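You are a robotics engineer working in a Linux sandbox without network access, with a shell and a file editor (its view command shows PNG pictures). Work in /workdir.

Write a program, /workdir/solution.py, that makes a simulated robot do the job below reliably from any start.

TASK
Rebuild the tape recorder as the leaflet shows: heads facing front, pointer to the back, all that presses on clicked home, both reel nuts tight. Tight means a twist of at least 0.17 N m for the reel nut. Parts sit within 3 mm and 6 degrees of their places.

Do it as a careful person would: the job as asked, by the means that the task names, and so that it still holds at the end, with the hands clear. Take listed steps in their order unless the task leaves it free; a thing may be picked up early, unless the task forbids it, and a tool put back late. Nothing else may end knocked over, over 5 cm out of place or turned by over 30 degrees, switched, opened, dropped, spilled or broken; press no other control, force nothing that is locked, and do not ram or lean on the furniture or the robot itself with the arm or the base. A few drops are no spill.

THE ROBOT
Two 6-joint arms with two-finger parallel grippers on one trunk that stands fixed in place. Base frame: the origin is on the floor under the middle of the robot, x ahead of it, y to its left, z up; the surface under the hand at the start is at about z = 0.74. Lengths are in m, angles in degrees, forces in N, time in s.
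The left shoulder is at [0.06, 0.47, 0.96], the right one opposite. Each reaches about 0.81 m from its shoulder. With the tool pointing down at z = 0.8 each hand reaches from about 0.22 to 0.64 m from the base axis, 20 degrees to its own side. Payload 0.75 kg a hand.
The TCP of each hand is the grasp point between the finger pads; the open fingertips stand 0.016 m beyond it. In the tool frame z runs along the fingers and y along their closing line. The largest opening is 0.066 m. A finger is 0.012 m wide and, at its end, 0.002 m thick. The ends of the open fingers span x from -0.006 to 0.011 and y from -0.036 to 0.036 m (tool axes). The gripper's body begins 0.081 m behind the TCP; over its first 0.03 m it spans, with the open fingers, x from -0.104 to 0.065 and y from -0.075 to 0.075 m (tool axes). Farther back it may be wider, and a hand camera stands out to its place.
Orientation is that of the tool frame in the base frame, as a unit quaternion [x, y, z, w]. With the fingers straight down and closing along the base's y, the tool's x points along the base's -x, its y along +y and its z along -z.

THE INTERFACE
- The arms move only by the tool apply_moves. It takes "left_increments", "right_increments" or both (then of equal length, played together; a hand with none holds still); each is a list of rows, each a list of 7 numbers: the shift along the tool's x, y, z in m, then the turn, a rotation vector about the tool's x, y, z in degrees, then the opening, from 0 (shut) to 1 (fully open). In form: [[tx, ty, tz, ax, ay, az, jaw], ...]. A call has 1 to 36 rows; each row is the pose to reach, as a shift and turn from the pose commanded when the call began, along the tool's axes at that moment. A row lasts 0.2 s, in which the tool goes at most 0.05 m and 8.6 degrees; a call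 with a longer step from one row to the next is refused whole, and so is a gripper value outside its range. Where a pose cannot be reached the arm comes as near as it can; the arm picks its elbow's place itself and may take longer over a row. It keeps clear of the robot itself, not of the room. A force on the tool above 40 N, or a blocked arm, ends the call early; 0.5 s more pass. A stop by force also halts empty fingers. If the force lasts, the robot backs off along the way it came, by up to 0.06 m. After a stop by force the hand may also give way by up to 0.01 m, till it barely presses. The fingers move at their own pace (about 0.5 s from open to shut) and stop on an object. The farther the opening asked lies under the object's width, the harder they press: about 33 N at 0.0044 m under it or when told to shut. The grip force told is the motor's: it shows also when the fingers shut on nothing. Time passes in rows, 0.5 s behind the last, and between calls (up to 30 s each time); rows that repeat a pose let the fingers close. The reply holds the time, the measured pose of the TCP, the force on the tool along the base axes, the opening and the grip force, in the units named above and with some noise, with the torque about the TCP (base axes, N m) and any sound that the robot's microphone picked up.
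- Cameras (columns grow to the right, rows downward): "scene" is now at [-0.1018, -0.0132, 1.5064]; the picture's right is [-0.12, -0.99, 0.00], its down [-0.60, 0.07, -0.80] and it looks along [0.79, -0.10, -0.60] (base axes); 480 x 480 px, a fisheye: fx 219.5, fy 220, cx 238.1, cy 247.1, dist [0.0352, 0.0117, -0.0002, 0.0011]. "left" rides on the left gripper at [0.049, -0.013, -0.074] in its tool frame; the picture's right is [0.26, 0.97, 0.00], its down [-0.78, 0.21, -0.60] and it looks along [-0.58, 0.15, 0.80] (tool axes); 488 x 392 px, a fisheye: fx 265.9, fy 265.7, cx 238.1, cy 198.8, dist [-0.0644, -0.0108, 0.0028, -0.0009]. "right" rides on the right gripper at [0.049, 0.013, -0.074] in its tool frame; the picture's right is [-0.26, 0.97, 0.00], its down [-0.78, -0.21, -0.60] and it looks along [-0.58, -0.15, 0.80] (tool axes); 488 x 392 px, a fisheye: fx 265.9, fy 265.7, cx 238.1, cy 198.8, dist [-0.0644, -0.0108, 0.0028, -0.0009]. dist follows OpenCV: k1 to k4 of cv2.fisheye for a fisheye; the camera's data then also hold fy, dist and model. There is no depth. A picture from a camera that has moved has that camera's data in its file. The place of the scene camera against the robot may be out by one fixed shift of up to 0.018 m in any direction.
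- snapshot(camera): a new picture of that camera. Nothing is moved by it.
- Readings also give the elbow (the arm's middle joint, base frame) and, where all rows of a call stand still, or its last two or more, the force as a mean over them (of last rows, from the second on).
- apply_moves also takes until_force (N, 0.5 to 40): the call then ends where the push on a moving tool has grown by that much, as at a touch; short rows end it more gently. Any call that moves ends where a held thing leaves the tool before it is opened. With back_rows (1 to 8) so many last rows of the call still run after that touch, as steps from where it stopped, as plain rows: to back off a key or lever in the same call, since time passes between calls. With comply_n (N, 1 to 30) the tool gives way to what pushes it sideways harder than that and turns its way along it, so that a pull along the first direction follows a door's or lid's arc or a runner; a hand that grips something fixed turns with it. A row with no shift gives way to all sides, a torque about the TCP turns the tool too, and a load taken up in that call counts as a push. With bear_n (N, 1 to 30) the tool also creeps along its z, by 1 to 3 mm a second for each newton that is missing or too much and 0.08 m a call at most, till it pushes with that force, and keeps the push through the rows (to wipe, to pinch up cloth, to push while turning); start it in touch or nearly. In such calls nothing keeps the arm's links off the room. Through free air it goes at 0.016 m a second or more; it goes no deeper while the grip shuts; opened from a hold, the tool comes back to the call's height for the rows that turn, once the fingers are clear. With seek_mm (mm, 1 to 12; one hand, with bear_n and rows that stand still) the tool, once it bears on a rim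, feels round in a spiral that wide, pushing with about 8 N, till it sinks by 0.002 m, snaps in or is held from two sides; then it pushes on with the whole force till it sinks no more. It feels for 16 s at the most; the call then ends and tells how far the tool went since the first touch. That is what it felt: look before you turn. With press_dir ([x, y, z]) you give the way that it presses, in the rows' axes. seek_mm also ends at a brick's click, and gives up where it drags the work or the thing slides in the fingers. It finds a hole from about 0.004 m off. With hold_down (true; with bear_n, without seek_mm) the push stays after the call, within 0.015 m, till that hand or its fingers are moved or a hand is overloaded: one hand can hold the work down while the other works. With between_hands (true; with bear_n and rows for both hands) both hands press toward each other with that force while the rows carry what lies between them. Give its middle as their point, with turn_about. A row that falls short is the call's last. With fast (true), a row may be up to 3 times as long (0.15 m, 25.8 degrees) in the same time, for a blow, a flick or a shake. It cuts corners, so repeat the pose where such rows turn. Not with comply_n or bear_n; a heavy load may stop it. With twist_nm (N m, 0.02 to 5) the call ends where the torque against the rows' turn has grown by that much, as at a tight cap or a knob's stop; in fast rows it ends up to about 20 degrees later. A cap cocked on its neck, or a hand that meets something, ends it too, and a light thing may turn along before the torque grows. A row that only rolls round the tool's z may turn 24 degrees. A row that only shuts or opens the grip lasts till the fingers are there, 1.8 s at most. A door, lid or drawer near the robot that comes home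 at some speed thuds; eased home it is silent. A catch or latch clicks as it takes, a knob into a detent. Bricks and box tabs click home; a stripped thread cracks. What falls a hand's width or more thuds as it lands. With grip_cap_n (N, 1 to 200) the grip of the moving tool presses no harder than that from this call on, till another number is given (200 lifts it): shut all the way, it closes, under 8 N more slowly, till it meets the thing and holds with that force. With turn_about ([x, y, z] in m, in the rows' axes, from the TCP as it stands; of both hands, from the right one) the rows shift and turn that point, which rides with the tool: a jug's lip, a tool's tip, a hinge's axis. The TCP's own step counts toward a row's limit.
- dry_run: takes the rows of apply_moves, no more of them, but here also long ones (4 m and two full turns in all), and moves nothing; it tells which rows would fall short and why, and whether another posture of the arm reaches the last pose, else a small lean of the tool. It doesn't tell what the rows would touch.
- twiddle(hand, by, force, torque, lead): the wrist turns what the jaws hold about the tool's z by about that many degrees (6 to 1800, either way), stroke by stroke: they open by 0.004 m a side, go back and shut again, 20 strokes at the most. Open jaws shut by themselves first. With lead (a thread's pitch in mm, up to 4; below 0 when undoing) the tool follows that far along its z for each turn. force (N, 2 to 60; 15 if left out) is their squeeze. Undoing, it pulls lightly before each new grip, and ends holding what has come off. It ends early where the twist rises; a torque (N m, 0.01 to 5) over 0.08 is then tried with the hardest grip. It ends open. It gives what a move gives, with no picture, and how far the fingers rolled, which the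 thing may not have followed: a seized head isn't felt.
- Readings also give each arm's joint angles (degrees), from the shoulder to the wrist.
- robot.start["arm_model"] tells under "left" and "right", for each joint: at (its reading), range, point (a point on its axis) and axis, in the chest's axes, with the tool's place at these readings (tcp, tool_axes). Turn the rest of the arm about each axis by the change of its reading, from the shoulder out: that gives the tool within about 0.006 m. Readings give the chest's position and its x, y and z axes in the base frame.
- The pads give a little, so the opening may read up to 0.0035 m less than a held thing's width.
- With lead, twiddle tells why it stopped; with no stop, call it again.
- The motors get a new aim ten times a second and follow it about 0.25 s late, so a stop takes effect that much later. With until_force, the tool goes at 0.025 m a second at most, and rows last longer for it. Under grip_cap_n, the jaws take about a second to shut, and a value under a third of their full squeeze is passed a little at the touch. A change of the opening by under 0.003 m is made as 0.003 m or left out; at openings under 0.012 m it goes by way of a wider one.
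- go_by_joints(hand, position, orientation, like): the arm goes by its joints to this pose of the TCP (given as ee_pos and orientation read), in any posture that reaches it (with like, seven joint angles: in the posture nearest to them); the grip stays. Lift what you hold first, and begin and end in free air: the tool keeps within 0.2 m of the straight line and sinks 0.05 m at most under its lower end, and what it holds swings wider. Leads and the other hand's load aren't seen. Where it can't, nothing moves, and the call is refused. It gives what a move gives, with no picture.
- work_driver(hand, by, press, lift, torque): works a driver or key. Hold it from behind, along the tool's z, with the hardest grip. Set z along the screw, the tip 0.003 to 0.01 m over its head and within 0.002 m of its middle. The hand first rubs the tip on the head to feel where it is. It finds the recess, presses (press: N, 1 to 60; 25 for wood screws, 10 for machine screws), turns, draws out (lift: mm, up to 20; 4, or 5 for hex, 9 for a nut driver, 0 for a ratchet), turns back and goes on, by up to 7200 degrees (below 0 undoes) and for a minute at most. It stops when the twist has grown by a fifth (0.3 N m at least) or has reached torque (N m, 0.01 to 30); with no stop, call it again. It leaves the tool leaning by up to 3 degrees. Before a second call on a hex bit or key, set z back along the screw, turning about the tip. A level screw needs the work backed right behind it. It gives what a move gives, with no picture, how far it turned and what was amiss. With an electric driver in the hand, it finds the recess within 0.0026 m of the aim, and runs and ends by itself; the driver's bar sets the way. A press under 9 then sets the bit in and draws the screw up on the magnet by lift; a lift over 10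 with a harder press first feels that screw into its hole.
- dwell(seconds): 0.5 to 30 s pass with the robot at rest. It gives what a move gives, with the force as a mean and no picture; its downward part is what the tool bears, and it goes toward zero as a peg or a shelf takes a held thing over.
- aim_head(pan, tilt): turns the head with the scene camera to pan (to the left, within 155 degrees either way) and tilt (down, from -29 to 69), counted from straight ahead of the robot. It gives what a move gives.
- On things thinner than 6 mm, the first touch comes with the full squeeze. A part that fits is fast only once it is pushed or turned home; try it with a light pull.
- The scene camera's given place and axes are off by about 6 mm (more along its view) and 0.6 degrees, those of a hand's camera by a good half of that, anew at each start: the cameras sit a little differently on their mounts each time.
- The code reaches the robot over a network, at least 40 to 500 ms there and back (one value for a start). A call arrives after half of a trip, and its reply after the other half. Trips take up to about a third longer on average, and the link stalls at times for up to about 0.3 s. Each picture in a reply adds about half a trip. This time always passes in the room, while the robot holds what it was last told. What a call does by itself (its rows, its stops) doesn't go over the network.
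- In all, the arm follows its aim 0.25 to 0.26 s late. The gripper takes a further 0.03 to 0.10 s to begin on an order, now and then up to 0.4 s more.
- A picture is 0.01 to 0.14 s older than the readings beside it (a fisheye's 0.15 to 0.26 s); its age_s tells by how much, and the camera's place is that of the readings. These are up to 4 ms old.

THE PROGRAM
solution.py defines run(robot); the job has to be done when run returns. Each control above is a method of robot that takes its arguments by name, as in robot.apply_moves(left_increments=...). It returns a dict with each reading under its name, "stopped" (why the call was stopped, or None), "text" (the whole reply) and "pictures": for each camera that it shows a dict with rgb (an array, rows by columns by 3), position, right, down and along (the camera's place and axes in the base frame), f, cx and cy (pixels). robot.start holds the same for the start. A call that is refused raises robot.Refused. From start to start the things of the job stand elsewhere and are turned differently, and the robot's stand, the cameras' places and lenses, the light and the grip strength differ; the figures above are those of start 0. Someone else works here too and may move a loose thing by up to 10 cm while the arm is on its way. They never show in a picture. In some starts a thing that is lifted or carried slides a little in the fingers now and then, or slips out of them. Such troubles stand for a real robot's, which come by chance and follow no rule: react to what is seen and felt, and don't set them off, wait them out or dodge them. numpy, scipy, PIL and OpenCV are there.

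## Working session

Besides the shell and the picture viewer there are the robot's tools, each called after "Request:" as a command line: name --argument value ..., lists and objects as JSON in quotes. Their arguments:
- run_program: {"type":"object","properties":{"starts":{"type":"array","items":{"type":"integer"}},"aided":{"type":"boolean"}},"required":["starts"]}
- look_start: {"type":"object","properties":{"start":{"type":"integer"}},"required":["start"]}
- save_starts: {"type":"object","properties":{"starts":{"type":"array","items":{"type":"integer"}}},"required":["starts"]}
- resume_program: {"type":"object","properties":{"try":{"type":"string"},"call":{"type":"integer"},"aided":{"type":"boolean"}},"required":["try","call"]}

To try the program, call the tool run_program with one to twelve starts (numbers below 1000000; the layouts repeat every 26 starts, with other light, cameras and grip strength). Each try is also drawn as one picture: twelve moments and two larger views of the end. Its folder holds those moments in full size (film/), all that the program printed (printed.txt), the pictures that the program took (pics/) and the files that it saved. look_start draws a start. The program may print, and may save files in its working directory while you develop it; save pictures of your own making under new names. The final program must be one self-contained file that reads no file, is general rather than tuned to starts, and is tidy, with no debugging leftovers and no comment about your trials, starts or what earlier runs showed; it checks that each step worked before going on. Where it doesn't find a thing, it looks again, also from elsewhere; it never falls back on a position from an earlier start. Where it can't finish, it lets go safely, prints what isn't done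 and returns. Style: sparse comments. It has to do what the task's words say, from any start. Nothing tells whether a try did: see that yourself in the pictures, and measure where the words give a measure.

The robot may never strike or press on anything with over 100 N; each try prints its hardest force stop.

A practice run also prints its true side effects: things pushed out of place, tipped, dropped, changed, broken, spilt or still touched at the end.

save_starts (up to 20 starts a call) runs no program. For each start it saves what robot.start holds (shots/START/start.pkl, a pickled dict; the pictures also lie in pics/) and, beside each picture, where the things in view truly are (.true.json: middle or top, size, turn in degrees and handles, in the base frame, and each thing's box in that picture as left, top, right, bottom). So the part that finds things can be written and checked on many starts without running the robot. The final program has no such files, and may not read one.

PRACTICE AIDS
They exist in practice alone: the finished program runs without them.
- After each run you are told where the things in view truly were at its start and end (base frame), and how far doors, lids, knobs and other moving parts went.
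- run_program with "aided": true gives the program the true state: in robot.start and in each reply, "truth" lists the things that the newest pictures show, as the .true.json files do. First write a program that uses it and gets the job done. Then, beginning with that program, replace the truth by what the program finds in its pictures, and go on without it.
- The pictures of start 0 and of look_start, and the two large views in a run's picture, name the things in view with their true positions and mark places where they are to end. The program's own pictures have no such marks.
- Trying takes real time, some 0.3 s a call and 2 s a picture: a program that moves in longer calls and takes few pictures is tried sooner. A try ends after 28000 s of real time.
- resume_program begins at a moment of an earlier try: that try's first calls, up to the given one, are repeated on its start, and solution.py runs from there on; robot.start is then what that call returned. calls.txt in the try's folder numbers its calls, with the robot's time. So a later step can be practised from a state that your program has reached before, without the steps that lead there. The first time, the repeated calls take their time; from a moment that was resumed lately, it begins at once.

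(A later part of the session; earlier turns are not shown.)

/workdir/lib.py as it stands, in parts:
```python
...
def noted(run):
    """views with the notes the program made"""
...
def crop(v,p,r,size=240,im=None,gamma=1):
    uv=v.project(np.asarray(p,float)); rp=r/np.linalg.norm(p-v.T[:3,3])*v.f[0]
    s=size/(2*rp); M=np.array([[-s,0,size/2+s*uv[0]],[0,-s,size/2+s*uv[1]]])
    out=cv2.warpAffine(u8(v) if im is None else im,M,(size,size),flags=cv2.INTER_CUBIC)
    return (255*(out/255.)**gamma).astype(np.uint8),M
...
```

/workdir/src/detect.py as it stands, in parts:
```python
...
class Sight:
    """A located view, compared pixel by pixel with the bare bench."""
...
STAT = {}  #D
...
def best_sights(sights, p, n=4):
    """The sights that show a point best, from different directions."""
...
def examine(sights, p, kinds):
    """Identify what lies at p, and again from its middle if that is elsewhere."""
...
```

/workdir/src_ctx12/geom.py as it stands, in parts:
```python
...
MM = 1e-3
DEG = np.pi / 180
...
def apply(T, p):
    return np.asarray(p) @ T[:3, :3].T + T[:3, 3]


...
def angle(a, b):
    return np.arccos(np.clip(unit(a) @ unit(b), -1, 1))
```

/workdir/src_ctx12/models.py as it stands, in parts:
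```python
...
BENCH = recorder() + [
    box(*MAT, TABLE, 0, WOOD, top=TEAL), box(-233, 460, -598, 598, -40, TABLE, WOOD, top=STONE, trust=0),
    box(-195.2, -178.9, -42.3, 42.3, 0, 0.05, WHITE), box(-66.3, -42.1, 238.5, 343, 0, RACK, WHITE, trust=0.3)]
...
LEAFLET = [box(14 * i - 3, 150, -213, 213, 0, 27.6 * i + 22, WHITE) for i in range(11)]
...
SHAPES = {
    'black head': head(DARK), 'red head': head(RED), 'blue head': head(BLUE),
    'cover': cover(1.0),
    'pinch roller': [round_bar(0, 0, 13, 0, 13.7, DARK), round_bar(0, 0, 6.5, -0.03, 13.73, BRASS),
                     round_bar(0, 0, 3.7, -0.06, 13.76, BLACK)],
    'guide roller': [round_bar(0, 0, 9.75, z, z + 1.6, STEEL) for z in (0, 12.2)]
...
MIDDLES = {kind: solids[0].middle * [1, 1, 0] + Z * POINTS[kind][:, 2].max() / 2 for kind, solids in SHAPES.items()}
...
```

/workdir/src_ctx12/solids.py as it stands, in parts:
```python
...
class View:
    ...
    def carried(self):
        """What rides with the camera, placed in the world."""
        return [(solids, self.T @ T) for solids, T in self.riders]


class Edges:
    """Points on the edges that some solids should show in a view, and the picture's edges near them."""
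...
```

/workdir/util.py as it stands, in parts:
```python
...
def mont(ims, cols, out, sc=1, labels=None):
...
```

```bash
cd /workdir; cat src/detect.py | sed -n 1,260p
```

```text
# ---------------------------------------------------------------- finding the parts

def tones(rgb):
    r, g, b = np.moveaxis(np.log(rgb + 10), -1, 0)
    return np.stack([(r + g + b) / 3, r - g, b - (r + g) / 2], -1).astype(np.float32)


# A coat is a paint on a level, a sloping or an upright face.
TONES = (tones(PAINTS[:, None, :3]) - np.outer([0, 0.35, 0.68], X)).reshape(-1, 3).astype(np.float32)
SPREADS = (PAINTS[:, None, [3, 4, 4]] + np.outer([0, 0.4, 1], [0.06, 0.07, 0.04])).reshape(-1, 3).astype(np.float32)
GROUND = (3 * TEAL, 3 * STONE, 3 * CREAM)
STRANGE = 0.5


def coats(eye, rays, placed):
    depth, steep, paint, owner = (a.reshape(rays.shape[:2]) for a in cast(eye, rays.reshape(-1, 3), placed))
    return depth, 3 * paint + np.digitize(steep, (0.2, 0.65)), owner


def surprise(miss, spread):
    return np.minimum(0.5 * ((miss / spread) ** 2).sum(-1) + np.log(spread).sum(-1), STRANGE)


def smooth_ground(tone, inside):
    """The tone of a plain surface without what lies on it."""
    small, inside = tone[::3, ::3], inside[::3, ::3]
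    guess = np.median(small[inside], 0) + 0 * small
    for width, spread in ((16, (0.3, 0.07, 0.07)), (8, (0.22, 0.06, 0.05)), (4, (0.15, 0.05, 0.04)), (3, (0.1, 0.04, 0.03))):
        w = (inside * np.exp(-(((small - guess) / spread) ** 2).sum(-1) ** 2 / 8)).astype(np.float32)
        total = cv2.GaussianBlur(w, (0, 0), width)[..., None]
        guess = (cv2.GaussianBlur(small * w[..., None], (0, 0), width) + 0.02 * guess) / (total + 0.02)
    return cv2.resize(guess.astype(np.float32), None, fx=3, fy=3)[:tone.shape[0], :tone.shape[1]]


def square(n):
    return np.ones((n, n), np.uint8)


class Sight:
    """A located view, compared pixel by pixel with the bare bench."""

    def __init__(self, view, others):
        self.view, self.eye = view, view.T[:3, 3]
        h, w = view.image.shape[:2]
        uv = np.stack(np.meshgrid(np.arange(w), np.arange(h)), -1)
        rays = view.rays(uv).astype(np.float32)
        depth, coat, owner = coats(self.eye, rays, [(BENCH, np.eye(4))] + others + view.carried())
        self.depth, self.drop = depth.astype(np.float32), (depth * rays[..., 2]).astype(np.float16)
        self.known = cv2.erode(((owner == 0) & view.inside(uv, 4)).astype(np.uint8), square(5)) > 0
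        self.tone = tones(view.image)
        self.glare = np.clip((view.image.max(-1, keepdims=True) - 232) / 16, 0, 1).astype(np.float16)
        plain = self.known & np.isin(coat, GROUND)
        self.tone -= np.median((self.tone - TONES[coat])[plain], 0) if plain.any() else 0
        mean, spread = TONES[coat], SPREADS[coat]
        grain = ndimage.gaussian_gradient_magnitude(self.tone[..., 0], 0.8)
        rough = np.zeros((h, w), np.float32)
        for k in GROUND:
            inside = self.known & (coat == k)
            if inside[::3, ::3].sum() > 30:
                mean[inside], spread[inside] = smooth_ground(self.tone, inside)[inside], (0.08, 0.035, 0.03)
                core = cv2.erode(inside.astype(np.uint8), square(9)) > 0
                rough[core] = np.clip(grain[core] / (0.008 + 1.2 * np.median(grain[inside])) - 1.5, 0, 4)
        share = cv2.GaussianBlur(plain[::3, ::3].astype(np.float32), (0, 0), 4) + 0.01
        light = cv2.GaussianBlur((plain * (mean - TONES[coat])[..., 0])[::3, ::3], (0, 0), 4) / share
        light = 0.8 * cv2.resize(light, None, fx=3, fy=3)[:h, :w]
        self.tone[..., 0] -= light
        mean[..., 0] -= light * plain
        rim = cv2.dilate((coat // 3 == WOOD).astype(np.uint8), square(7)) | cv2.morphologyEx(
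            (coat == 3 * TEAL).astype(np.uint8), cv2.MORPH_GRADIENT, square(5)) & cv2.dilate((coat == 3 * STONE).astype(np.uint8), square(5))
        spread = cv2.dilate(spread, square(3))
        miss = np.minimum(self.tone - cv2.erode(mean, square(5)), 0) + np.maximum(self.tone - cv2.dilate(mean, square(5)), 0)
        miss[..., 0] *= np.where(miss[..., 0] < 0, np.clip(spread[..., 0] / 0.3, 0.55, 1), 1)
        self.bare = np.minimum(surprise(miss, spread) + rough, STRANGE)
        self.bare[rim > 0] = np.minimum(self.bare, surprise(self.tone - TONES[3 * WOOD + 1], SPREADS[3 * WOOD + 1]))[rim > 0]
        self.odd = self.known & (np.isin(coat, GROUND) | (coat // 3 == WHITE)) & (self.bare > np.where(plain, -4, -1))

    def window(self, p, radius):
        """The rows and columns round a point."""
        u, v = self.view.project(p)
        r = 1.15 * radius / np.linalg.norm(p - self.eye) * self.view.f[0] + 1
        return np.s_[max(0, int(v - r)):max(0, int(v + r + 2)), max(0, int(u - r)):max(0, int(u + r + 2))]

    def rays(self, window):
        rows, columns = (np.arange(n)[s] for n, s in zip(self.depth.shape, window))
        return self.view.rays(np.stack(np.meshgrid(columns, rows), -1))

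    def coat(self, kind, T, window, hidden=True):
        """The coat that a part would show at each pixel, below 0 where none."""
        depth, coat, _ = coats(self.eye, self.rays(window), [(SHAPES[kind], T)])
        return np.where(depth < self.depth[window] + 0.002, coat, -1) if hidden else coat

    def gain(self, coat, window, light=0.0, trust=1.0):
        """How much better than the bare bench these coats explain each pixel."""
        miss = (self.tone[window] - TONES[coat] - X * light) * (1 - self.glare[window] * np.float32([0.3, 0.7, 0.7]))
        g = self.bare[window] - surprise(miss, SPREADS[coat] * [trust, 1, 1])
        return np.where(self.known[window] & (coat >= 0), np.maximum(g, -5), 0).astype(np.float32)

    def worth(self, kind, T):
        """The evidence for a part, summed over its square millimetres."""
        middle = apply(T, MIDDLES[kind])
        window = self.window(middle, RADII[kind])
        coat = self.coat(kind, T, window)
        if not (coat >= 0).any():
            return 0.0
        light = np.clip(np.median((self.tone[window] - TONES[coat])[coat >= 0, 0]), -0.45, 0.45)
        return self.gain(coat, window, light, 0.8).sum() * self.pixel(middle) ** 2

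    def pixel(self, p):
        return np.linalg.norm(p - self.eye) / self.view.f[0] / MM

    def shows(self, p, radius=0.008):
        """The share of the surroundings of a point that is in plain sight."""
        if not self.view.inside(self.view.project(p), 6):
            return 0.0
        window = self.window(p, radius)
        return float((self.known[window] & (self.depth[window] > np.linalg.norm(p - self.eye) - 0.03)).mean())

    def explain(self, kind, T):
        """Leave out the pixels of a part that has been found."""
        if self.view.inside(self.view.project(apply(T, MIDDLES[kind])), -60):
            window = self.window(apply(T, MIDDLES[kind]), RADII[kind] + 0.008)
            if self.odd[window].size:
                shown = (coats(self.eye, self.rays(window), [(BULKS[kind], T)])[2] >= 0).astype(np.uint8)
                self.known[window] &= shown == 0
                self.odd[window] &= cv2.dilate(shown, square(9)) == 0

    def seeds(self):
        """The middles and areas (mm2) of the patches that nothing explains."""
        odd = self.odd.astype(np.uint8)
        odd = cv2.morphologyEx(cv2.morphologyEx(odd, cv2.MORPH_CLOSE, square(5)), cv2.MORPH_OPEN, square(5))
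        _, labels, stats, middles = cv2.connectedComponentsWithStats(odd)
        found = []
        for k in range(1, len(stats)):
            ray = self.view.rays(middles[k])
            level = self.eye[2] + float(np.median(self.drop[(labels == k) & (self.depth < 2)]))
            p = self.eye + ray * (level + 0.006 - self.eye[2]) / ray[2]
            found.append((p, stats[k, 4] * self.pixel(p) ** 2))
        return found


FLOOR = Relief([(BENCH, np.eye(4))])
PLAUSIBLE, CLEAR_LEAD = 450, 200
# A large shape finds more to agree with by chance.
HANDICAPS = {kind: 0.8 * max((r / MM) ** 2 - 200, 0) for kind, r in RADII.items()}
SYMMETRIC = ('pinch roller', 'guide roller')
SPINS = {'knob': (12, 360), 'cover': (12, 180), **dict.fromkeys(HEADS, (12, 360)), **dict.fromkeys(REELS, (4, 120))}


def floor_near(p, radius):
    """The heights of the bench round a point."""
    return FLOOR.height(p + np.vstack([ring(0, 0, r, 0, 12) for r in (0, radius / 2, radius)]), 0)


def outward(p):
    """The heading down from the mat's edge that is nearest to a point, and the distance to that edge."""
    d = np.array([MAT[0] - p[0] / MM, p[0] / MM - MAT[1], MAT[2] - p[1] / MM, p[1] / MM - MAT[3]])
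    return (np.pi, 0, -np.pi / 2, np.pi / 2)[d.argmax()], d.max() * MM


def rests(kind, p, level):
    """The ways in which a part may rest near p, each with the play of its tilt in degrees."""
    n, span = SPINS.get(kind, (1, 0))
    spins = [about_z(span * DEG * i / n) for i in range(n)]
    heading, distance = outward(p)
    # A roller looks alike from both ends; one that has toppled off the mat points away from it.
    headings = [about_z(heading + a * DEG) for a in (range(-75, 90, 30) if kind in SYMMETRIC else range(0, 360, 30))]
    if 0 < level < 20:
        return [(R, 5 if kind in HEADS else 0.5) for R in spins] if kind in HEADS + REELS else []
    if kind in HEADS:
        sides = [turn(X * a * np.pi / 2) for a in (1, -1, 2)] + [about_y(a * np.pi / 2) for a in (1, -1)]
        return [(H @ R, 1) for H in headings for R in sides]
    found = [(R, 0.5) for R in spins]
    if kind in ('cap', 'knob', 'nut', 'platform'):
        found.append((about_y(np.pi), 0.5))
    if RADII[kind] < 0.03:
        found += [(H @ about_y(np.pi / 2), 3) for H in headings]
    if level < 0 and distance < RADII[kind] + 0.005:
        tilts = (28, 40) if RADII[kind] < 0.02 else (14, 22) if kind == 'platform' else (8, 15)
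        found += [(turn(about_z(heading)[:, 1] * a * DEG) @ R, 8) for a in tilts for R in spins[::2]]
    return found


def resting(kind, R, level, eye, ray):
    """The pose on a level that has the part's middle on the ray."""
    low = 0 if kind in HEADS and 0 < level < 20 else (POINTS[kind] @ R[2]).min()
    if kind == 'knob' and abs(R[2, 2]) < 0.1:
        low += 0.0031
    middle = R @ MIDDLES[kind]
    return pose(eye + ray * (level * MM - low + middle[2] - eye[2]) / ray[2] - middle, R)


def guesses(sight, seed, kind):
    """For each level and way of resting, the best pose of a part near the seed, with its worth and its play."""
    ray, found = unit(seed - sight.eye), {}
    for level in (TABLE, 0, RACK, DECK):
        p = sight.eye + ray * (level * MM + 0.006 - sight.eye[2]) / ray[2]
        if np.abs(floor_near(p, 0.016) / MM - level).min() > 1 or not sight.shows(p):
            continue
        inner, outer = sight.window(p, RADII[kind] + 0.002), sight.window(p, 1.7 * RADII[kind] + 0.004)
        if sight.odd[outer].sum() * sight.pixel(p) ** 2 < 0.15 * (RADII[kind] / MM) ** 2:
            continue
        corner = np.array([outer[1].start - inner[1].start, outer[0].start - inner[0].start])
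        gains = {}
        for way, (R, play) in enumerate(rests(kind, seed, level)):
            coat, total = sight.coat(kind, resting(kind, R, level, sight.eye, ray), inner, False), 0
            for k in np.unique(coat[coat >= 0]):
                if k not in gains:
                    gains[k] = sight.gain(k, outer)
                total = total + cv2.matchTemplate(gains[k], (coat == k).astype(np.float32), cv2.TM_CCORR)
            if gains and np.ndim(total):
                _, worth, _, shift = cv2.minMaxLoc(total)
                T = resting(kind, R, level, sight.eye, sight.view.rays(sight.view.project(p) + corner + shift))
                if np.abs(floor_near(apply(T, MIDDLES[kind]), 0.006 + (play > 4) * RADII[kind]) / MM - level).min() < 1:
                    found[level, way] = worth * sight.pixel(p) ** 2 - HANDICAPS[kind], T, play
    return found


def fit_part(views, kind, T, stiffness, others, reach=7, keen=False, home=None):
    """The pose that lays a part's edges on the pictures, and those edges."""
    centred = pose(MIDDLES[kind])
    home, T = (T if home is None else home) @ centred, T @ centred
    while True:
        edges = [Edges(v, [(SHAPES[kind], T @ inv(centred))], others + v.carried(), reach, 2.0, keen) for v in views]
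        d, _ = best_nudge(edges, T[:3, 3], stiffness, gap(T, home), reach * np.array([0.5, 0.35, 0.25]))
        for e in edges:
            e.offset = e.offset - (e.slopes(T[:3, 3]) @ d)[:, None]
        T = nudged(T, d)
        if reach <= 3:
            return T @ inv(centred), edges
        reach = max(3, int(reach * 0.65))


DRAWS = np.random.default_rng(0).normal(size=(4000, 6)) * np.linspace(0, 3, 4000)[:, None]


def pointer_turn(view, T):
    """How far the knob's pointer is seen turned from where the pose T has it; zero if it isn't seen."""
    turns = np.linspace(-24, 24, 97) * DEG
    a, aside, across, along = np.meshgrid(turns, np.linspace(-2.5, 2.5, 41), [-1.35, -0.45, 0.45, 1.35],
                                          np.linspace(-3.8, 3.8, 16), indexing='ij')
    flat = 6 + (along + 1j * (aside + across)) * np.exp(1j * a)
    uv = view.project(apply(T, np.stack([flat.real, flat.imag, 17.4 + 0 * a], -1) * MM))
    light = np.log(view.sample(uv.reshape(len(turns), -1, 2)).mean(-1) + 10).reshape(a.shape)
    ridge = (light.mean(-1) @ [-0.5, 0.5, 0.5, -0.5]).max(1)
    if ridge.max() < 0.22 or unit(view.T[:3, 3] - T[:3, 3]) @ T[:3, 2] < 0.4:
        return 0.0
    return np.average(turns, weights=np.maximum(ridge - 0.9 * ridge.max(), 0))


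def track(view, kind, T, stiffness, others):
    """The pose of a part that is thought to be near T, and the share of its edges that the view bears out."""
    middle, reach = pose(MIDDLES[kind]), 22
    edges = Edges(view, [(SHAPES[kind], T)], others + view.carried(), reach, 2.0, True)
    if edges.weight.sum() < 5:
        return T, 0.0
    nudges = DRAWS @ np.linalg.cholesky(np.linalg.inv(stiffness)).T
    near = np.pad(ndimage.grey_dilation(edges.strength, structure=[[-0.75, -0.2, 0, -0.2, -0.75]]), ((0, 0), (1, 1)))
    moved = np.clip(nudges @ edges.slopes((T @ middle)[:3, 3]).T + reach + 1.5, 0, 2 * reach + 2).astype(int)
```

```bash
cd /workdir; cat src/detect.py | sed -n 260,480p; cat t_case.py; cat t_v.py
```

```text
    moved = np.clip(nudges @ edges.slopes((T @ middle)[:3, 3]).T + reach + 1.5, 0, 2 * reach + 2).astype(int)
    shares = near[np.arange(len(near)), moved] @ edges.weight / edges.weight.sum()
    unlikely = 0.06 * np.log1p((DRAWS ** 2).sum(1) / 6)
    fits = []
    for _ in range(3):
        k = (shares - unlikely).argmax()
        shares[np.abs(moved - moved[k]).mean(1) < 2] = 0
        guess = nudged(T @ middle, nudges[k]) @ inv(middle)
        found, (e,) = fit_part([view], kind, guess, stiffness, others, 4, True, T)
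        d = gap(T @ middle, found @ middle)
        share = e.support() / max(e.weight.sum(), 8)
        fits.append((share - 0.06 * np.log1p(d @ stiffness @ d / 6), found, share))
    _, found, share = max(fits, key=lambda f: f[0])
    return found @ pose(R=about_z(pointer_turn(view, found) if kind == 'knob' else 0)), share


def wrong_end(sight, T):
    """Whether the sight shows a cap's hole at its closed end, or none at its open end."""
    below = (sight.eye - T[:3, 3]) @ T[:3, 2] < 0
    end = shifted(T, 0 if below else 2 * MIDDLES['cap'][2] * T[:3, 2])
    if abs(unit(sight.eye - end[:3, 3]) @ T[:3, 2]) < 0.55 or sight.pixel(end[:3, 3]) > 0.9 or sight.shows(end[:3, 3], 0.004) < 0.9:
        return False
    rings = apply(end, np.stack([ring(0, 0, r, 0, 12) for r in (0.8, 2, 4.3, 5.2)]) * MM)
    light = np.log(sight.view.sample(sight.view.project(rings)).mean(-1) + 10)
    return below != (np.median(light[2:].max(0) - light[:2].min(0)) > 0.08)


def weigh(sights, kind, T, play):
    """Fit a guess to all the sights; gives its evidence and its pose."""
    stiffness = spring((3, 3, 0.2 + 0.2 * play), (play, play, 10))
    views, guess, bench = [s.view for s in sights], T, [(BENCH, np.eye(4))]
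    if RADII[kind] > 0.04:
        T, _ = fit_part(views, kind, T, stiffness / 4, bench, 18)
    T, edges = fit_part(views, kind, fit_part(views, kind, T, stiffness, bench)[0], stiffness, bench, 4, True, T)
    lines = [(e.support(0.8) - 0.3 * e.weight.sum()) * 3 * s.pixel(T[:3, 3]) for e, s in zip(edges, sights)]
    evidence = np.mean([s.worth(kind, T) for s in sights]) + 35 * np.mean(lines) - HANDICAPS[kind] - 300 * (T[2, 3] > DECK * MM - 0.005)
    # Shadows and stains have no sharp outline.
    share = sum(e.support(0.8) for e in edges) / (sum(e.weight.sum() for e in edges) + 1e-9)
    credit = np.clip((share - 0.22) / 0.1, 0, 1) * 0.8 ** (kind == 'cap' and sum(wrong_end(s, T) for s in sights))
    middle, R = apply(T, MIDDLES[kind]), T[:3, :3]
    skin = (POINTS[kind] - MIDDLES[kind]) * np.linspace([0, 0, 1], 1, 12)[:, None]
    rise, tipped = middle[2] - apply(guess, MIDDLES[kind])[2], angle(R @ guess[2, :3], Z)
    if play > 6:
        under = skin @ R.T + middle
        sunk = (FLOOR.height(under, 0).clip(max=0) - under[..., 2]).max()
        middle[2] += sunk if sunk > -0.004 or RADII[kind] < 0.025 else 0
        evidence, flaws = evidence - 200, [angle(R[:, 2], Z) < 0.5 * angle(guess[:3, 2], Z)]
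    else:
        if play < 4:
            R, middle[2] = turn(np.cross(R @ guess[2, :3], Z)) @ R, middle[2] - rise
        core = (1 - 0.003 / RADII[kind]) * skin @ R.T + middle
        flaws = [abs(rise) > 0.004, tipped > (4 + 2 * play) * DEG, (FLOOR.height(core, 0).clip(max=0) > core[..., 2] + 0.003).any()]
    evidence = min(evidence, evidence * credit * 0.75 ** sum(flaws))
    STAT[evidence] = [(e.support(0.8), e.weight.sum(), s.worth(kind, T), s.pixel(T[:3, 3])) for e, s in zip(edges, sights)]  #D
    return evidence, pose(middle - R @ MIDDLES[kind], R)


STAT = {}  #D


def identify(sights, seed, kinds):
    """For each kind that may lie at the seed, its best poses with their evidence."""
    rough = {}
    for kind in kinds:
        each = [guesses(sight, seed, kind) for sight in sights[:2]]
        ways = [[g[way] for g in each if way in g] for way in sorted(set().union(*each))]
        rough[kind] = sorted(((np.mean([g[0] for g in way]), *max(way, key=lambda g: g[0])[1:]) for way in ways), key=lambda g: -g[0])
    top = max([g[0][0] for g in rough.values() if g], default=0)
    found = []
    for kind, options in rough.items():
        tried = []
        for worth, T, play in options:
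            if worth < max(0.6 * top - 600, 0.7 * options[0][0] - 400, -400) or len(tried) > 15:
                break
            alike = sum(angle(T[:3, 2], B[:3, 2]) < 0.2 and abs(T[2, 3] - B[2, 3]) < 0.004 for B in tried)
            if kind in HEADS + REELS + ('cover',) or alike < 1 + (kind == 'knob'):
                tried.append(T)
                found.append((*weigh(sights, kind, T, play), kind))
    evidence, T, kind = max(found, key=lambda f: f[0], default=(0, None, None))
    if evidence > 3 * PLAUSIBLE and RADII[kind] > 0.025:
        # A large part that has been dropped may lie propped up on one side.
        middle = pose(MIDDLES[kind])
        for a in range(0, 360, 60):
            propped = nudged(T @ middle, np.r_[0, 0, 0.005, about_z(a * DEG)[:, 0] * 15 * DEG]) @ inv(middle)
            found.append((*weigh(sights, kind, propped, 8), kind))
    return sorted(found, key=lambda f: -f[0])


def best_sights(sights, p, n=4):
    """The sights that show a point best, from different directions."""
    merit = np.array([s.shows(p) ** 2 / s.pixel(p) ** 2 for s in sights])
    rays, chosen = unit(p - np.array([s.eye for s in sights])), []
    while len(chosen) < n and merit.max() > (0.3 if chosen else 0.1):
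        chosen.append(sights[merit.argmax()])
        merit = merit * (1 - np.exp(-((rays - rays[merit.argmax()]) ** 2).sum(1) / 0.05))
    return chosen


class Part:
    """A loose thing: what it may be, and what it is taken for."""

    def __init__(self, options):
        self.options, self.inspected = options, False
        self.evidence, self.T, self.kind = options[0]

    @property
    def tilt(self):
        return angle(self.T[:3, 2], Z)

    @property
    def lead(self):
        """By how much its evidence beats that of any other kind or way of lying."""
        def differs(T, kind):
            alike = np.diag(self.T[:3, :3].T @ T[:3, :3])
            return kind != self.kind or (abs(alike[2]) if kind in SYMMETRIC else alike[2]) < 0.93 or (kind in HEADS and alike[0] < 0.9)
        return self.evidence - max([w for w, T, kind in self.options if differs(T, kind)], default=0)

    @property
    def middle(self):
        return apply(self.T, MIDDLES[self.kind])

    @property
    def level(self):
        return np.abs(self.T[2, :3]).max() > 0.9995

    def put(self, T):
        self.T, self.options = T, [(self.evidence, T, self.kind)]


def within(part, p, height=0.02):
    p = apply(inv(part.T), p)
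    return any((s.normals[:-2] @ p < s.offsets[:-2] + 0.004).all() and abs(p[2] - s.middle[2]) < height for s in BULKS[part.kind])


def overlap(a, b):
    """Whether the middle of one part lies within the other."""
    return within(a, b.middle) or within(b, a.middle)


def examine(sights, p, kinds):
    """Identify what lies at p, and again from its middle if that is elsewhere."""
    options, seeds = [], []
    while sights and len(seeds) < 3 and all(np.linalg.norm(p - seed) > 0.005 for seed in seeds):
        seeds.append(p)
        options = sorted(options + identify(sights, p, kinds), key=lambda o: -o[0])
        p = Part(options).middle if options and options[0][0] > 0 else p
    return [o for o in options if overlap(Part(options), Part([o]))]


def find_parts(sights, wanted, known, hints, admits):
    """The wanted parts that the sights show beside the known ones, at the hints or at any other admitted place."""
    for sight in sights:
        for part in known:
            sight.explain(part.kind, part.T)
    found, tried, hints, seeds = [], [], list(hints), None
    missing = Counter(wanted) - Counter(part.kind for part in known)
    while hints or missing and (not known or Counter(wanted) - Counter(part.kind for part in known + found)):
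        if not hints and seeds is None:
            seeds = sorted(((area ** 0.3 / s.pixel(p) * s.shows(p), *p) for s in sights for p, area in s.seeds()
                            if area > 45 and s.pixel(p) < 1.4 and p[0] < 0.26 and admits(p)), reverse=True)
        kinds = sorted(set(wanted if hints else missing))
        fresh = hints or [np.array(p) for merit, *p in seeds if merit > 1 and all(np.linalg.norm(p - q) > 0.012 for q in tried)]
        if not fresh:
            break
        p = fresh.pop(0)
        options = examine(best_sights(sights, p), p, kinds)
        part = options and Part(options)
        if part and part.evidence > PLAUSIBLE and admits(part.middle) and not any(overlap(part, other) for other in known + found):
            found.append(part)
            seeds = None
            for s in sights:
                s.explain(part.kind, part.T)
        else:
            tried.append(p)
    return found


def sort_out(parts, wanted):
    """Share the wanted kinds out among the parts; gives those that got one."""
    worth = np.array([[max([w for w, _, k in part.options if k == kind], default=0) / part.options[0][0] ** 0.5
                       for kind in wanted] for part in parts]).reshape(len(parts), len(wanted))
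    chosen = []
    for i, j in zip(*optimize.linear_sum_assignment(-np.maximum(worth, 0))):
        if worth[i, j] > 5:
            parts[i].evidence, parts[i].T, parts[i].kind = next(o for o in parts[i].options if o[2] == wanted[j])
            chosen.append(parts[i])
    return chosen


def find_leaflet(views):
    """The pose of the leaflet, by its bright border against what lies behind."""
    t = np.linspace(0.03, 0.97, 32)[:, None]
    rim = np.vstack([a + (b - a) * t for a, b in zip(SHEET, np.roll(SHEET, -1, 0))])
    inward = np.repeat(unit(np.roll(SHEET, -2, 0) - np.roll(SHEET, -1, 0)), len(t), 0)
    maps = []
    for view in views:
        h, w = view.image.shape[:2]
        uv = np.stack(np.meshgrid(np.arange(0, w, 4), np.arange(0, h, 4)), -1)
        depth, _, owner = coats(view.T[:3, 3], view.rays(uv), [(BENCH[:2], np.eye(4))] + view.carried())
        hidden = cv2.resize(cv2.dilate((owner >= 0).astype(np.uint8), square(3)), (w, h)) > 0
        maps.append(np.where(hidden, np.nan, cv2.GaussianBlur(tones(view.image)[..., 0], (0, 0), 1)))
    best = np.array([0.24, 0, 0])
    for span, n, width in (((0.08, 0.08, 0.32), (17, 17, 17), 0.008), ((0.01, 0.01, 0.04), (9, 9, 9), 0.004)):
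        grid = np.stack(np.meshgrid(*[np.linspace(-s, s, k) for s, k in zip(span, n)]), -1).reshape(-1, 3) + best
        frames = np.array([pose([x, y, TABLE * MM], about_z(a)) for x, y, a in grid])
        points = np.stack([rim + inward * width, rim - inward * width]) @ np.swapaxes(frames[:, None, :3, :3], -1, -2)
        score = 0
        for view, light in zip(views, maps):
            uv = view.project(points + frames[:, None, None, :3, 3])
            seen = view.inside(uv)
            u, v = np.moveaxis((uv * seen[..., None]).round().astype(int), -1, 0)
            value = np.where(seen, light[v, u], np.nan)
            score = score + np.nansum(np.clip(value[:, 0] - value[:, 1], -0.15, 0.2), 1)
        best = grid[score.argmax()]
    return frames[score.argmax()]
import sys,glob,time
from lib import *
from multiprocessing import Pool
def view_of(rec):
    n,pic,info=rec; v=View(pic); v.T=info['T'].copy(); v.n=n; v.info=info
    v.riders=[(s,inv(info['mount'])@T) for s,T in fingers(info['opening'])]
    return v
def setup(g,sel):
    vs=[view_of(r) for r in g['views'][sel]]
    parts=vs[0].info['parts']
    fitted=[(k,T) for k,T in parts if T[2,3]>.068 and T[2,2]>.99]
    loose=[(k,T) for k,T in parts if T[2,3]<.068 and np.linalg.norm(apply(T,MIDDLES[k])-g['c'])>.015]
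    sights=[Sight(v,[(LEAFLET,vs[0].info['leaflet'])]+[(BULKS[k],T) for k,T in fitted]) for v in vs]
    for s in sights:
        for k,T in loose: s.explain(k,T)
    wanted=Counter(k for k,seats,_,_ in STEPS for _ in seats)-Counter(k for k,T in fitted)
    return sights,sorted(wanted)
def line(o,g):
    w,T,k=o; P=POINTS[k]; c=apply(T,(P.min(0)+P.max(0))/2)
    return '%s %.0f t%.0f z%.0f h%.0f'%(k,w,angle(T[:3,2],Z)/DEG,c[2]/MM,np.arctan2(T[1,2],T[0,2])/DEG if abs(T[2,2])<.97 else np.arctan2(T[1,0],T[0,0])/DEG)
def one(job):
    f,sel=job
    g=pickle.load(open(f,'rb')); t0=time.time()
    sights,kinds=setup(g,sel); p=g['c']+[.001,-.001,0]
    opts=examine(best_sights(sights,p),p,kinds)
    t=g['truth']; head='%s%s %s %s t%.0f y%.0f:'%(f[6:-4],[sel.start,sel.stop],g['kind'],(g['c']/MM).round().astype(int),t['tilt'],t['yaw'])
    if not opts: return 'BAD '+head+' nothing'
    part=Part(opts); P=POINTS[part.kind]; c=apply(part.T,(P.min(0)+P.max(0))/2)
    dt=part.tilt/DEG-t['tilt']
    if part.kind in SYMMETRIC: dt=min(abs(dt),abs(180-part.tilt/DEG-t['tilt']))
    ok=part.kind==g['kind'] and abs(dt)<12 and np.linalg.norm(c-g['c'])<.003 and part.evidence>PLAUSIBLE
    return ('ok  ' if ok and part.lead>200 else 'weak' if ok else 'BAD ')+head+' lead %.0f err %s | '%(part.lead,((c-g['c'])/MM).round(1))+' | '.join(line(o,g) for o in opts[:NOPT])+' %.0fs'%(time.time()-t0)
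NOPT=4
if __name__=='__main__':
    jobs=[]
    for f in sorted(glob.glob('cases/*.pkl')):
        g=pickle.load(open(f,'rb'))
        hard=g['truth']['tilt']>5 or g['c'][2]<0 or outward(g['c'])[1]>-.012
        if sys.argv[1]=='all' or (sys.argv[1]=='hard' and hard) or any(a in f for a in sys.argv[1:]):
            jobs+=[(f,slice(i,i+2)) for i in range(0,min(len(g['views']),6)-1,2)]
    with Pool(2) as P:
        for r in P.imap(one,jobs): print(r,flush=True)
import sys
from lib import *
run,s=int(sys.argv[1]),int(sys.argv[2]); ns=[int(a) for a in sys.argv[3:]]
ims=[]
for v in noted((run,s)):
    if v.n in ns:
        i=v.info
        others=[(BULKS[k] if k in REELS else SHAPES[k],T) for k,T in i['parts'] if not (i['held'] and k==i['held'][0] and np.linalg.norm(T[:3,3]-i['held'][1][:3,3])<0)]
        if i['held']: others.append((BULKS[i['held'][0]],i['held'][1]))
        e=Edges(v,[(BENCH,np.eye(4))],others+[(LEAFLET,i['leaflet'])]+v.carried(),4)
        print(v.n,e.support()/e.weight.sum(),e.weight.sum())
        ims.append(np.ascontiguousarray(draw(v,[e],2)))
mont(ims,2,'v/a.png')
```

```bash
cd /workdir; grep -n -E "look|found" runs/019_start261/out.txt | sed -n 44,62p | cut -c1-150; cat lib.py | head -60; grep -n "platform" src/models.py
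```

```text
76:      found 7722 lead 7722 platform at [ -68.3 -281.2   26.1] yaw -34 tilt 90 TRUE off [ 0.8  1.2 -0.4] yaw -60 tilt 90
79:68 look r sup 0.82 corr [-1.7  0.   0.1 -0.2  0.2  0.3]
82:74 look r sup 0.82 corr [-0.   0.2  0.1  0.  -0.  -0. ]
85:76 look r sup 0.78 corr [ 1.8 -0.1 -1.  -0.1 -0.2 -0.1]
89:84 look r sup 0.92 corr [-0.5  0.5  1.2  0.1  0.1  0. ]
91:86 look r sup 0.88 corr [ 0.6 -1.  -1.  -0.2 -0.2  0.1]
92:      found 14050 lead 800 platform at [-121.7 -329.8    6.2] yaw 1 tilt 0 TRUE off [ 0.2  0.8 -0.5] yaw 58 tilt 180
95:88 look r sup 0.95 corr [ 0.1  0.3 -0.   0.1 -0.  -0.2]
98:94 look r sup 0.92 corr [-0.1 -0.   0.1 -0.   0.1  0. ]
101:96 look r sup 0.99 corr [ 0.3 -0.2  1.3 -0.1 -0.   0.1]
105:105 look r sup 0.94 corr [-0.1 -1.3 -1.7  0.   0.2 -0.2]
107:107 look r sup 0.91 corr [-0.1  1.1  0.9  0.4 -0.1  0. ]
108:      found 7879 lead 3420 platform at [ -66.1 -281.2   26.1] yaw -179 tilt 90 TRUE off [ 0.6  0.2 -0.4] yaw 121 tilt 90
111:109 look r sup 0.99 corr [ 0.4 -0.4  0.3 -0.3 -0.1  0.1]
114:116 look r sup 1.00 corr [-0.1 -0.1 -0.3  0.   0.  -0.1]
117:118 look r sup 0.85 corr [-0.   0.1 -0.8  0.  -0.  -0. ]
121:127 look r sup 0.90 corr [-0.7  0.8  1.   0.   0.2  0. ]
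123:129 look r sup 0.85 corr [ 0.7 -0.9 -0.7 -0.1 -0.2  0.2]
124:      found 14492 lead 1319 platform at [-121.4 -329.9    6.2] yaw 2 tilt 0 TRUE off [-0.1  0.9 -0.5] yaw 58 tilt 180
import re
for _f in ['geom','solids','models','arm','locate','plan','detect','grips','devtools']: exec(open(f'/workdir/src/{_f}.py').read())
from util import *
np.set_printoptions(precision=2,suppress=True,linewidth=200)
def draw(view, edge_sets, sc=2, roi=None):
    im=cv2.resize(np.clip(view.image,0,255).astype(np.uint8),None,fx=sc,fy=sc,interpolation=cv2.INTER_CUBIC)
    for e in edge_sets:
        ok=(e.strength*np.exp(-.5*e.offset**2)).max(1,initial=0)
        for p,o in zip(e.uv,ok):
            q=(p+.5)*sc-.5
            cv2.circle(im,(int(q[0]*16),int(q[1]*16)),12,(0,255,0) if o>.4 else (255,0,255),-1,cv2.LINE_AA,4)
    if roi is not None:
        x,y,r=roi; im=cv2.getRectSubPix(im,(int(2*r*sc),int(2*r*sc)),(float(x*sc),float(y*sc)))
    return im[::-1,::-1]
def render(view, placed):
    h,w=view.image.shape[:2]
    uv=np.stack(np.meshgrid(np.arange(w),np.arange(h)),-1).reshape(-1,2)
    _,sh,p,_=cast(view.T[:3,3],view.rays(uv),placed)
    return (PAINTS[p,:3]*np.exp(-.7*sh[:,None])).reshape(h,w,3).clip(0,255).astype(np.uint8)
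def views(run):
    out={};last=None
    for n,name,kw,res in load(run):
        if isinstance(res,dict) and 't' in res: last=res
        if isinstance(res,dict):
            for c,p in res.get('pictures',{}).items():
                v=View(p);v.name=c;v.read=last;v.T0=v.T.copy();v.truth=res.get('truth');v.n=n
                if c!='scene': v.tool=pose(last[c+'_ee_pos'],Rotation.from_quat(last[c+'_orientation']).as_matrix());v.open=last[c+'_opening']
                out[n if n else c]=v
    return out
def noted(run):
    """views with the notes the program made"""
    out=[];v=None;last=None
    for n,name,kw,res in load(run):
        if isinstance(res,dict) and 't' in res: last=res
        if name=='snapshot':
            c=kw['camera'];v=View(res['pictures'][c]);v.name=c;v.n=n;v.truth=res.get('truth');v.read=last;v.T0=v.T.copy()
        if name=='view':
            v.label=kw['label'];v.info=res;v.T=res['T'].copy()
            if 'mount' in res: v.riders=[(s,inv(res['mount'])@T) for s,T in fingers(res['opening'])]
            out.append(v)
    return out
def u8(v): return np.clip(v.image,0,255).astype(np.uint8)
def crop(v,p,r,size=240,im=None,gamma=1):
    uv=v.project(np.asarray(p,float)); rp=r/np.linalg.norm(p-v.T[:3,3])*v.f[0]
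    s=size/(2*rp); M=np.array([[-s,0,size/2+s*uv[0]],[0,-s,size/2+s*uv[1]]])
    out=cv2.warpAffine(u8(v) if im is None else im,M,(size,size),flags=cv2.INTER_CUBIC)
    return (255*(out/255.)**gamma).astype(np.uint8),M
LAY=pickle.load(open('/workdir/layouts.pkl','rb'))
def origin(s):
    o=LAY[s%26][0]; return np.array([0.4765 if o[0] < .5 else 0.5265, round(o[1] / .025) * .025, 0.7513])
S9=[0,1,2,3,6,8,11,12,13,14,17,19]
102:    'platform': [round_bar(0, 0, 26.1, 0, 10, STEEL), round_bar(0, 0, 25.7, 10, 12.3, DARK),
109:LANDMARKS = {'cover': cover(0.25), **{kind: BULKS[kind] for kind in ('platform', *REELS)}}
127:    ('platform', [seat(p, 1.6) for p in SPINDLES], 33.6, False),
```

```bash
cd /workdir; cat > t_p.py <<'EOF'
import sys
from lib import *
run,s=int(sys.argv[1]),int(sys.argv[2]); ns=[int(a) for a in sys.argv[6:]]
p=np.array([float(a) for a in sys.argv[3:6]])*MM
vs=[v for v in noted((run,s)) if v.n in ns]
sights=[Sight(v,[(LEAFLET,vs[0].info['leaflet'])]) for v in vs]
opts=examine(best_sights(sights,p),p,['platform'])
for w,T,k in opts: print('%.0f'%w,k,(apply(T,MIDDLES[k])/MM).round(1),'tilt %.0f'%(angle(T[:3,2],Z)/DEG),np.array(STAT.get(w)).round(1).tolist())
ims=[]
for v in vs:
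    ims.append(crop(v,p,.04,400)[0])
    for w,T,k in [opts[0]]+[o for o in opts if o[1][2,2]*opts[0][1][2,2]<0][:1]:
        e=Edges(v,[(SHAPES[k],T)],[(BENCH,np.eye(4))]+v.carried(),4,2.0,True)
        im,M=crop(v,p,.04,400); im=im.copy()
        ok=(e.strength*np.exp(-.5*e.offset**2)).max(1,initial=0)
        for q,o in zip(e.uv,ok):
            q=M@[*q,1]; cv2.circle(im,(int(q[0]),int(q[1])),2,(0,255,0) if o>.4 else (255,0,255),-1)
        ims.append(im)
mont(ims,3,'v/a.png')
EOF
sed -n 100,108p src/models.py; timeout 300 python t_p.py 19 261 -121.5 -329 6 84 86
```

```text
             round_bar(0, 0, 10.9, 2.9, 16, DARK), round_bar(0, 0, 10.9, 16, 17.3, DARK, r1=9.6), spot(3.3, 0, BLACK),
             box(1, 11.2, -0.95, 0.95, 17, 17.5, WHITE), box(10.6, 11.2, -0.8, 0.8, 3.5, 16, WHITE)],
    'platform': [round_bar(0, 0, 26.1, 0, 10, STEEL), round_bar(0, 0, 25.7, 10, 12.3, DARK),
                 spot(4.25, 12.3, BLACK)],
    'red reel': reel(RED) + [round_bar(0, 0, 28, 0.6, 9.9, TAPE, n=32)], 'silver reel': reel(STEEL),
    'nut': [round_bar(0, 0, 11.95, 4.2, 13.9, DARK), round_bar(0, 0, 7.5, 0, 4.2, DARK, trust=0.3),
            spot(3.2, 13.9, BLACK)]}
HEADS, REELS = ('black head', 'red head', 'blue head'), ('red reel', 'silver reel')
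BULKS = {**SHAPES, **dict.fromkeys(REELS, [round_bar(0, 0, 51.1, 0, 10.5, STEEL)])}
14064 platform [-121.7 -329.8    6.2] tilt 0 [[71.6, 160.6, 11582.2, 0.6], [69.0, 163.9, 14459.5, 0.7]]
13250 platform [-121.7 -329.8    6.2] tilt 180 [[44.5, 70.8, 12371.0, 0.6], [39.1, 67.8, 12300.6, 0.6]]
10524 platform [-121.6 -329.7    7.9] tilt 4 [[76.4, 162.7, 11544.9, 0.6], [70.5, 162.5, 14425.7, 0.7]]
10471 platform [-121.6 -329.7    7.8] tilt 4 [[75.4, 161.0, 11534.0, 0.6], [69.2, 162.9, 14423.0, 0.7]]
10467 platform [-121.6 -329.7    7.9] tilt 4 [[75.4, 160.8, 11527.1, 0.6], [68.7, 161.4, 14421.9, 0.7]]
10464 platform [-121.6 -329.7    8. ] tilt 4 [[75.7, 161.8, 11526.4, 0.6], [69.0, 163.1, 14422.8, 0.7]]
10456 platform [-121.6 -329.7    7.9] tilt 4 [[76.6, 164.2, 11526.3, 0.6], [68.6, 163.5, 14426.8, 0.7]]
10446 platform [-121.6 -329.6    8. ] tilt 4 [[75.4, 162.4, 11521.8, 0.6], [68.7, 162.8, 14426.0, 0.7]]
```

View /workdir/v/a.png

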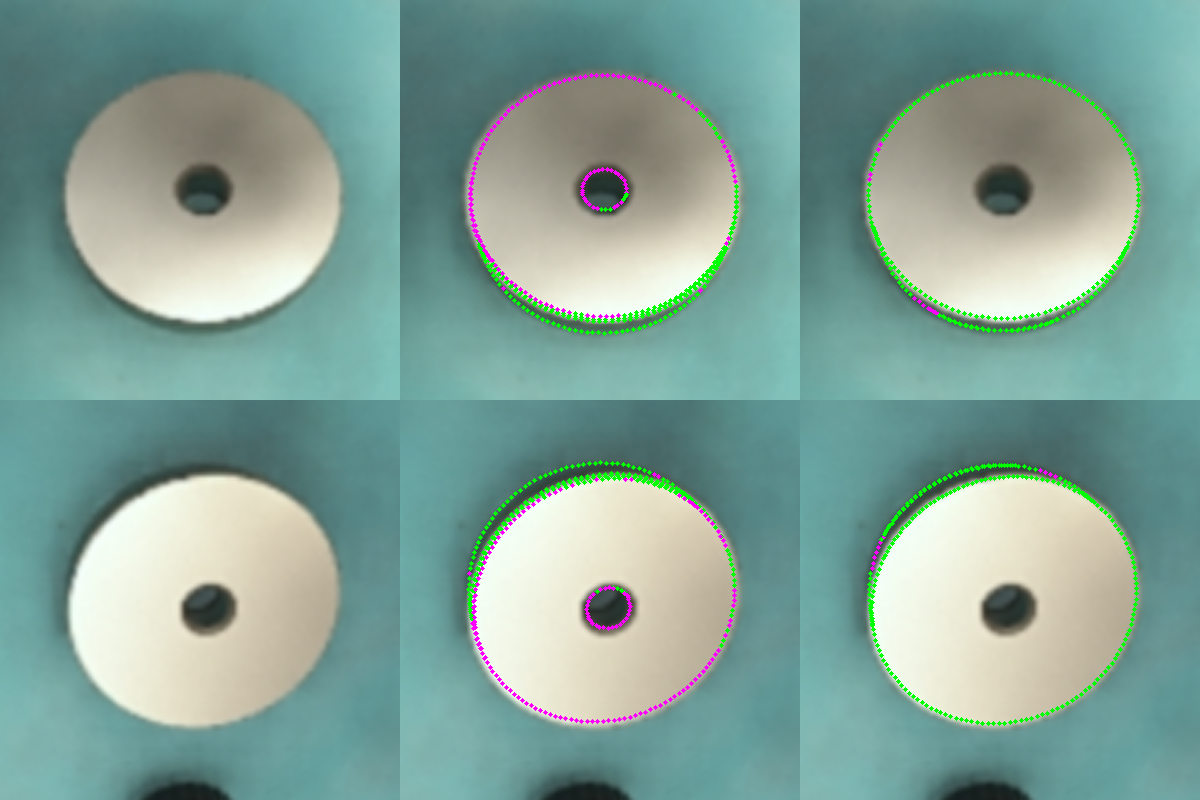

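```bash
cd /workdir; sed -n 1,40p src/models.py | cut -c1-170; sed -n 1,75p src/solids.py; timeout 300 python t_p.py 19 261 -103.5 -341 6 41 43 42 44 45
```

```text
# ---------------------------------------------------------------- the bench, in mm

# The bench frame has its origin on the mat under the middle of the deck, x away from the robot.
DECK, BACK = 68.0, 115.0
TABLE = -11.6
MAT = (-197.7, 138.0, -388.5, 388.5)
BLOCK, RACK = 9.7, 9.6
HEAD_X, HEAD_Y = -49.0, (38.0, 8.0, -22.0)
COVER_AT = (-52.0, 8.0)
POSTS = ((-30.0, 116.0), (-30.0, -116.0), (-68.0, -80.0))
SHAFT = (-86.1, 112.0)
STANDS = ((65.5, 318.0), (65.5, -318.0))
SLOTS = ((-53.0, 252.5), (-53.0, 290.5), (-53.0, 328.5))
SPINDLES = ((52.2, 68.0), (52.2, -68.0))


def recorder():
    d = DECK
    s = [box(-110, 110, -140, 140, d - 1, d, CREAM), box(-115, 115, -145, 145, 3, d - 1, DARK, trust=0),
         box(-63.9, -39.5, -35.2, 51.1, d, d + BLOCK, GREY),
         box(-106, -80.3, -16.5, 32.5, d, d + 4.5, DARK), box(-103.3, -83, -14.1, 30.1, d + 4.5, d + 4.8, WHITE),
         round_bar(-49.4, -80, 5.8, d, d + 5.8, DARK), round_bar(-49.4, -80, 2.6, d, d + 27.7, STEEL),
         Solid(ring(*SHAFT, 7.1, d, 6), ring(*SHAFT, 7.1, d + 2.9, 6), BRASS), round_bar(*SHAFT, 2.9, d, d + 12.6, BRASS)]
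    for y, paint in zip(HEAD_Y, (DARK, RED, BLUE)):
        s += [round_bar(HEAD_X, y + k, 1.6, d + BLOCK, d + BLOCK + 0.03, BLACK) for k in (-4.5, 4.5)]
        s.append(box(-69.9, -66.1, y - 8, y + 8, d, d + 0.03, paint))
    steps = [(p, 3.8, 23, 2.9, 35.2) for p in SPINDLES] + [(p, 5.8, 12.2, 2.9, 33.9) for p in POSTS]
    steps += [((COVER_AT[0], COVER_AT[1] + k), 4.7, 18.7, 2.4, 26.9) for k in (-52.1, 52.1)]
    for p, r0, z0, r1, z1 in steps:
        s += [round_bar(*p, r0, d, d + z0, STEEL), round_bar(*p, r1, d + z0, d + z1, STEEL)]
    return s + [round_bar(*p, 9.9, d, d + 0.8, DARK) for p in SPINDLES]


BENCH = recorder() + [
    box(*MAT, TABLE, 0, WOOD, top=TEAL), box(-233, 460, -598, 598, -40, TABLE, WOOD, top=STONE, trust=0),
    box(-195.2, -178.9, -42.3, 42.3, 0, 0.05, WHITE), box(-66.3, -42.1, 238.5, 343, 0, RACK, WHITE, trust=0.3)]
BENCH += [round_bar(*p, 15, 0, 9, WHITE, trust=0) for p in STANDS]



# ---------------------------------------------------------------- shapes

# The colour of a level face, then how far its brightness and its tint vary with the light.
PAINTS = np.array([
    (24, 21, 16, 0.55, 0.2), (80, 71, 63, 0.3, 0.035), (135, 118, 92, 0.35, 0.07), (232, 221, 184, 0.18, 0.07),
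    (212, 205, 186, 0.28, 0.06), (100, 141, 131, 0.25, 0.06), (187, 171, 151, 0.25, 0.04), (240, 185, 120, 0.4, 0.1),
    (190, 68, 54, 0.38, 0.24), (100, 122, 178, 0.3, 0.11), (128, 77, 52, 0.4, 0.2), (190, 185, 168, 0.45, 0.08),
    (135, 110, 55, 0.45, 0.19)])
BLACK, DARK, GREY, CREAM, WHITE, TEAL, STONE, WOOD, RED, BLUE, TAPE, STEEL, BRASS = range(len(PAINTS))


class Solid:
    """A convex solid between two rings of points, given in mm."""

    def __init__(self, low, high, paint, top=None, trust=1.0):
        low, high = np.asarray(low, float) * MM, np.asarray(high, float) * MM
        n = len(low)
        i, j = np.arange(n), np.roll(np.arange(n), -1)
        self.points = np.vstack([low, high])
        self.middle = self.points.mean(0)
        self.radius = np.linalg.norm(self.points - self.middle, axis=1).max()
        normals = unit(np.vstack([np.cross(high[j] - low, high - low[j]) * 1e6,
                                  np.cross(low, low[j]).sum(0) * 1e6, np.cross(high, high[j]).sum(0) * 1e6]))
        centres = np.vstack([(low + low[j] + high + high[j]) / 4, low.mean(0), high.mean(0)])
        self.normals = normals * np.sign(((centres - self.middle) * normals).sum(1))[:, None]
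        self.offsets = (self.normals * centres).sum(1)
        self.ends = np.vstack([np.c_[i, j], np.c_[i, j] + n, np.c_[j, j + n]])
        self.faces = np.vstack([np.c_[i, i * 0 + n], np.c_[i, i * 0 + n + 1], np.c_[i, j]])
        self.sharp = (self.normals[self.faces[:, 0]] * self.normals[self.faces[:, 1]]).sum(1) < 0.85
        self.paints, self.trust = np.array([paint] * (n + 1) + [paint if top is None else top]), trust


def ring(x, y, r, z, n, phase=0.0):
    a = phase + np.arange(n) * 2 * np.pi / n
    return np.c_[x + r * np.cos(a), y + r * np.sin(a), np.full(n, z)]


def round_bar(x, y, r, z0, z1, paint, r1=None, n=None, **kw):
    n = n or (16 if r < 5 else 24 if r < 15 else 48)
    k = 1 + (np.pi / n) ** 2 / 3
    return Solid(ring(x, y, r * k, z0, n), ring(x, y, (r1 or r) * k, z1, n), paint, **kw)


def prism(outline, z0, z1, paint, **kw):
    return Solid([(*p, z0) for p in outline], [(*p, z1) for p in outline], paint, **kw)


def box(x0, x1, y0, y1, z0, z1, paint, **kw):
    return prism([(x0, y0), (x1, y0), (x1, y1), (x0, y1)], z0, z1, paint, **kw)


def cast(origin, rays, placed):
    """Depth, steepness, paint and owner (index into placed, -1 for none) of what each ray meets first."""
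    if len(rays) > 25000:
        return tuple(map(np.concatenate, zip(*[cast(origin, half, placed) for half in np.array_split(rays, 2)])))
    depth, owner = np.full(len(rays), np.inf), np.full(len(rays), -1)
    steep, paint = np.zeros(len(rays)), np.full(len(rays), -1)
    for k, (solids, T) in enumerate(placed):
        o, d = (origin - T[:3, 3]) @ T[:3, :3], rays @ T[:3, :3]
        for s in solids:
            m = s.middle - o
            far = m @ m - s.radius ** 2
            near = np.flatnonzero(d @ m > np.sqrt(far)) if far > 0 else np.arange(len(d))
            if not len(near):
                continue
            rate = d[near] @ s.normals.T
            rate[np.abs(rate) < 1e-9] = 1e-9
            t = (s.offsets - s.normals @ o) / rate
            entry = np.where(rate < 0, t, -np.inf)
            face, t0 = entry.argmax(1), entry.max(1)
            hit = (t0 > 0) & (t0 < np.where(rate > 0, t, np.inf).min(1)) & (t0 < depth[near])
            near, face = near[hit], face[hit]
            depth[near], owner[near], paint[near] = t0[hit], k, s.paints[face]
19089 platform [-103.9 -341.5    6.2] tilt 0 [[138.5, 207.4, 16489.9, 0.5], [115.1, 166.1, 14939.8, 0.6], [102.1, 163.4, 15058.4, 0.6]]
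14203 platform [-103.9 -341.5    6.4] tilt 1 [[138.8, 203.9, 16465.8, 0.5], [116.5, 167.5, 14909.4, 0.6], [104.1, 165.6, 15029.3, 0.6]]
14198 platform [-103.9 -341.5    6.4] tilt 0 [[141.0, 205.3, 16463.2, 0.5], [113.6, 165.8, 14905.1, 0.6], [104.6, 164.8, 15032.0, 0.6]]
14180 platform [-103.9 -341.5    6.4] tilt 1 [[139.6, 206.0, 16464.5, 0.5], [114.8, 165.8, 14910.1, 0.6], [103.8, 165.6, 15028.3, 0.6]]
14179 platform [-103.9 -341.5    6.4] tilt 1 [[139.2, 205.6, 16465.6, 0.5], [114.7, 165.8, 14906.1, 0.6], [104.1, 165.6, 15027.9, 0.6]]
14170 platform [-103.9 -341.5    6.4] tilt 1 [[139.3, 205.6, 16472.1, 0.5], [114.9, 165.8, 14910.1, 0.6], [103.3, 165.5, 15015.5, 0.6]]
14141 platform [-103.9 -341.6    6.4] tilt 1 [[139.7, 206.5, 16464.8, 0.5], [114.6, 166.3, 14917.1, 0.6], [101.8, 165.2, 15020.3, 0.6]]
```

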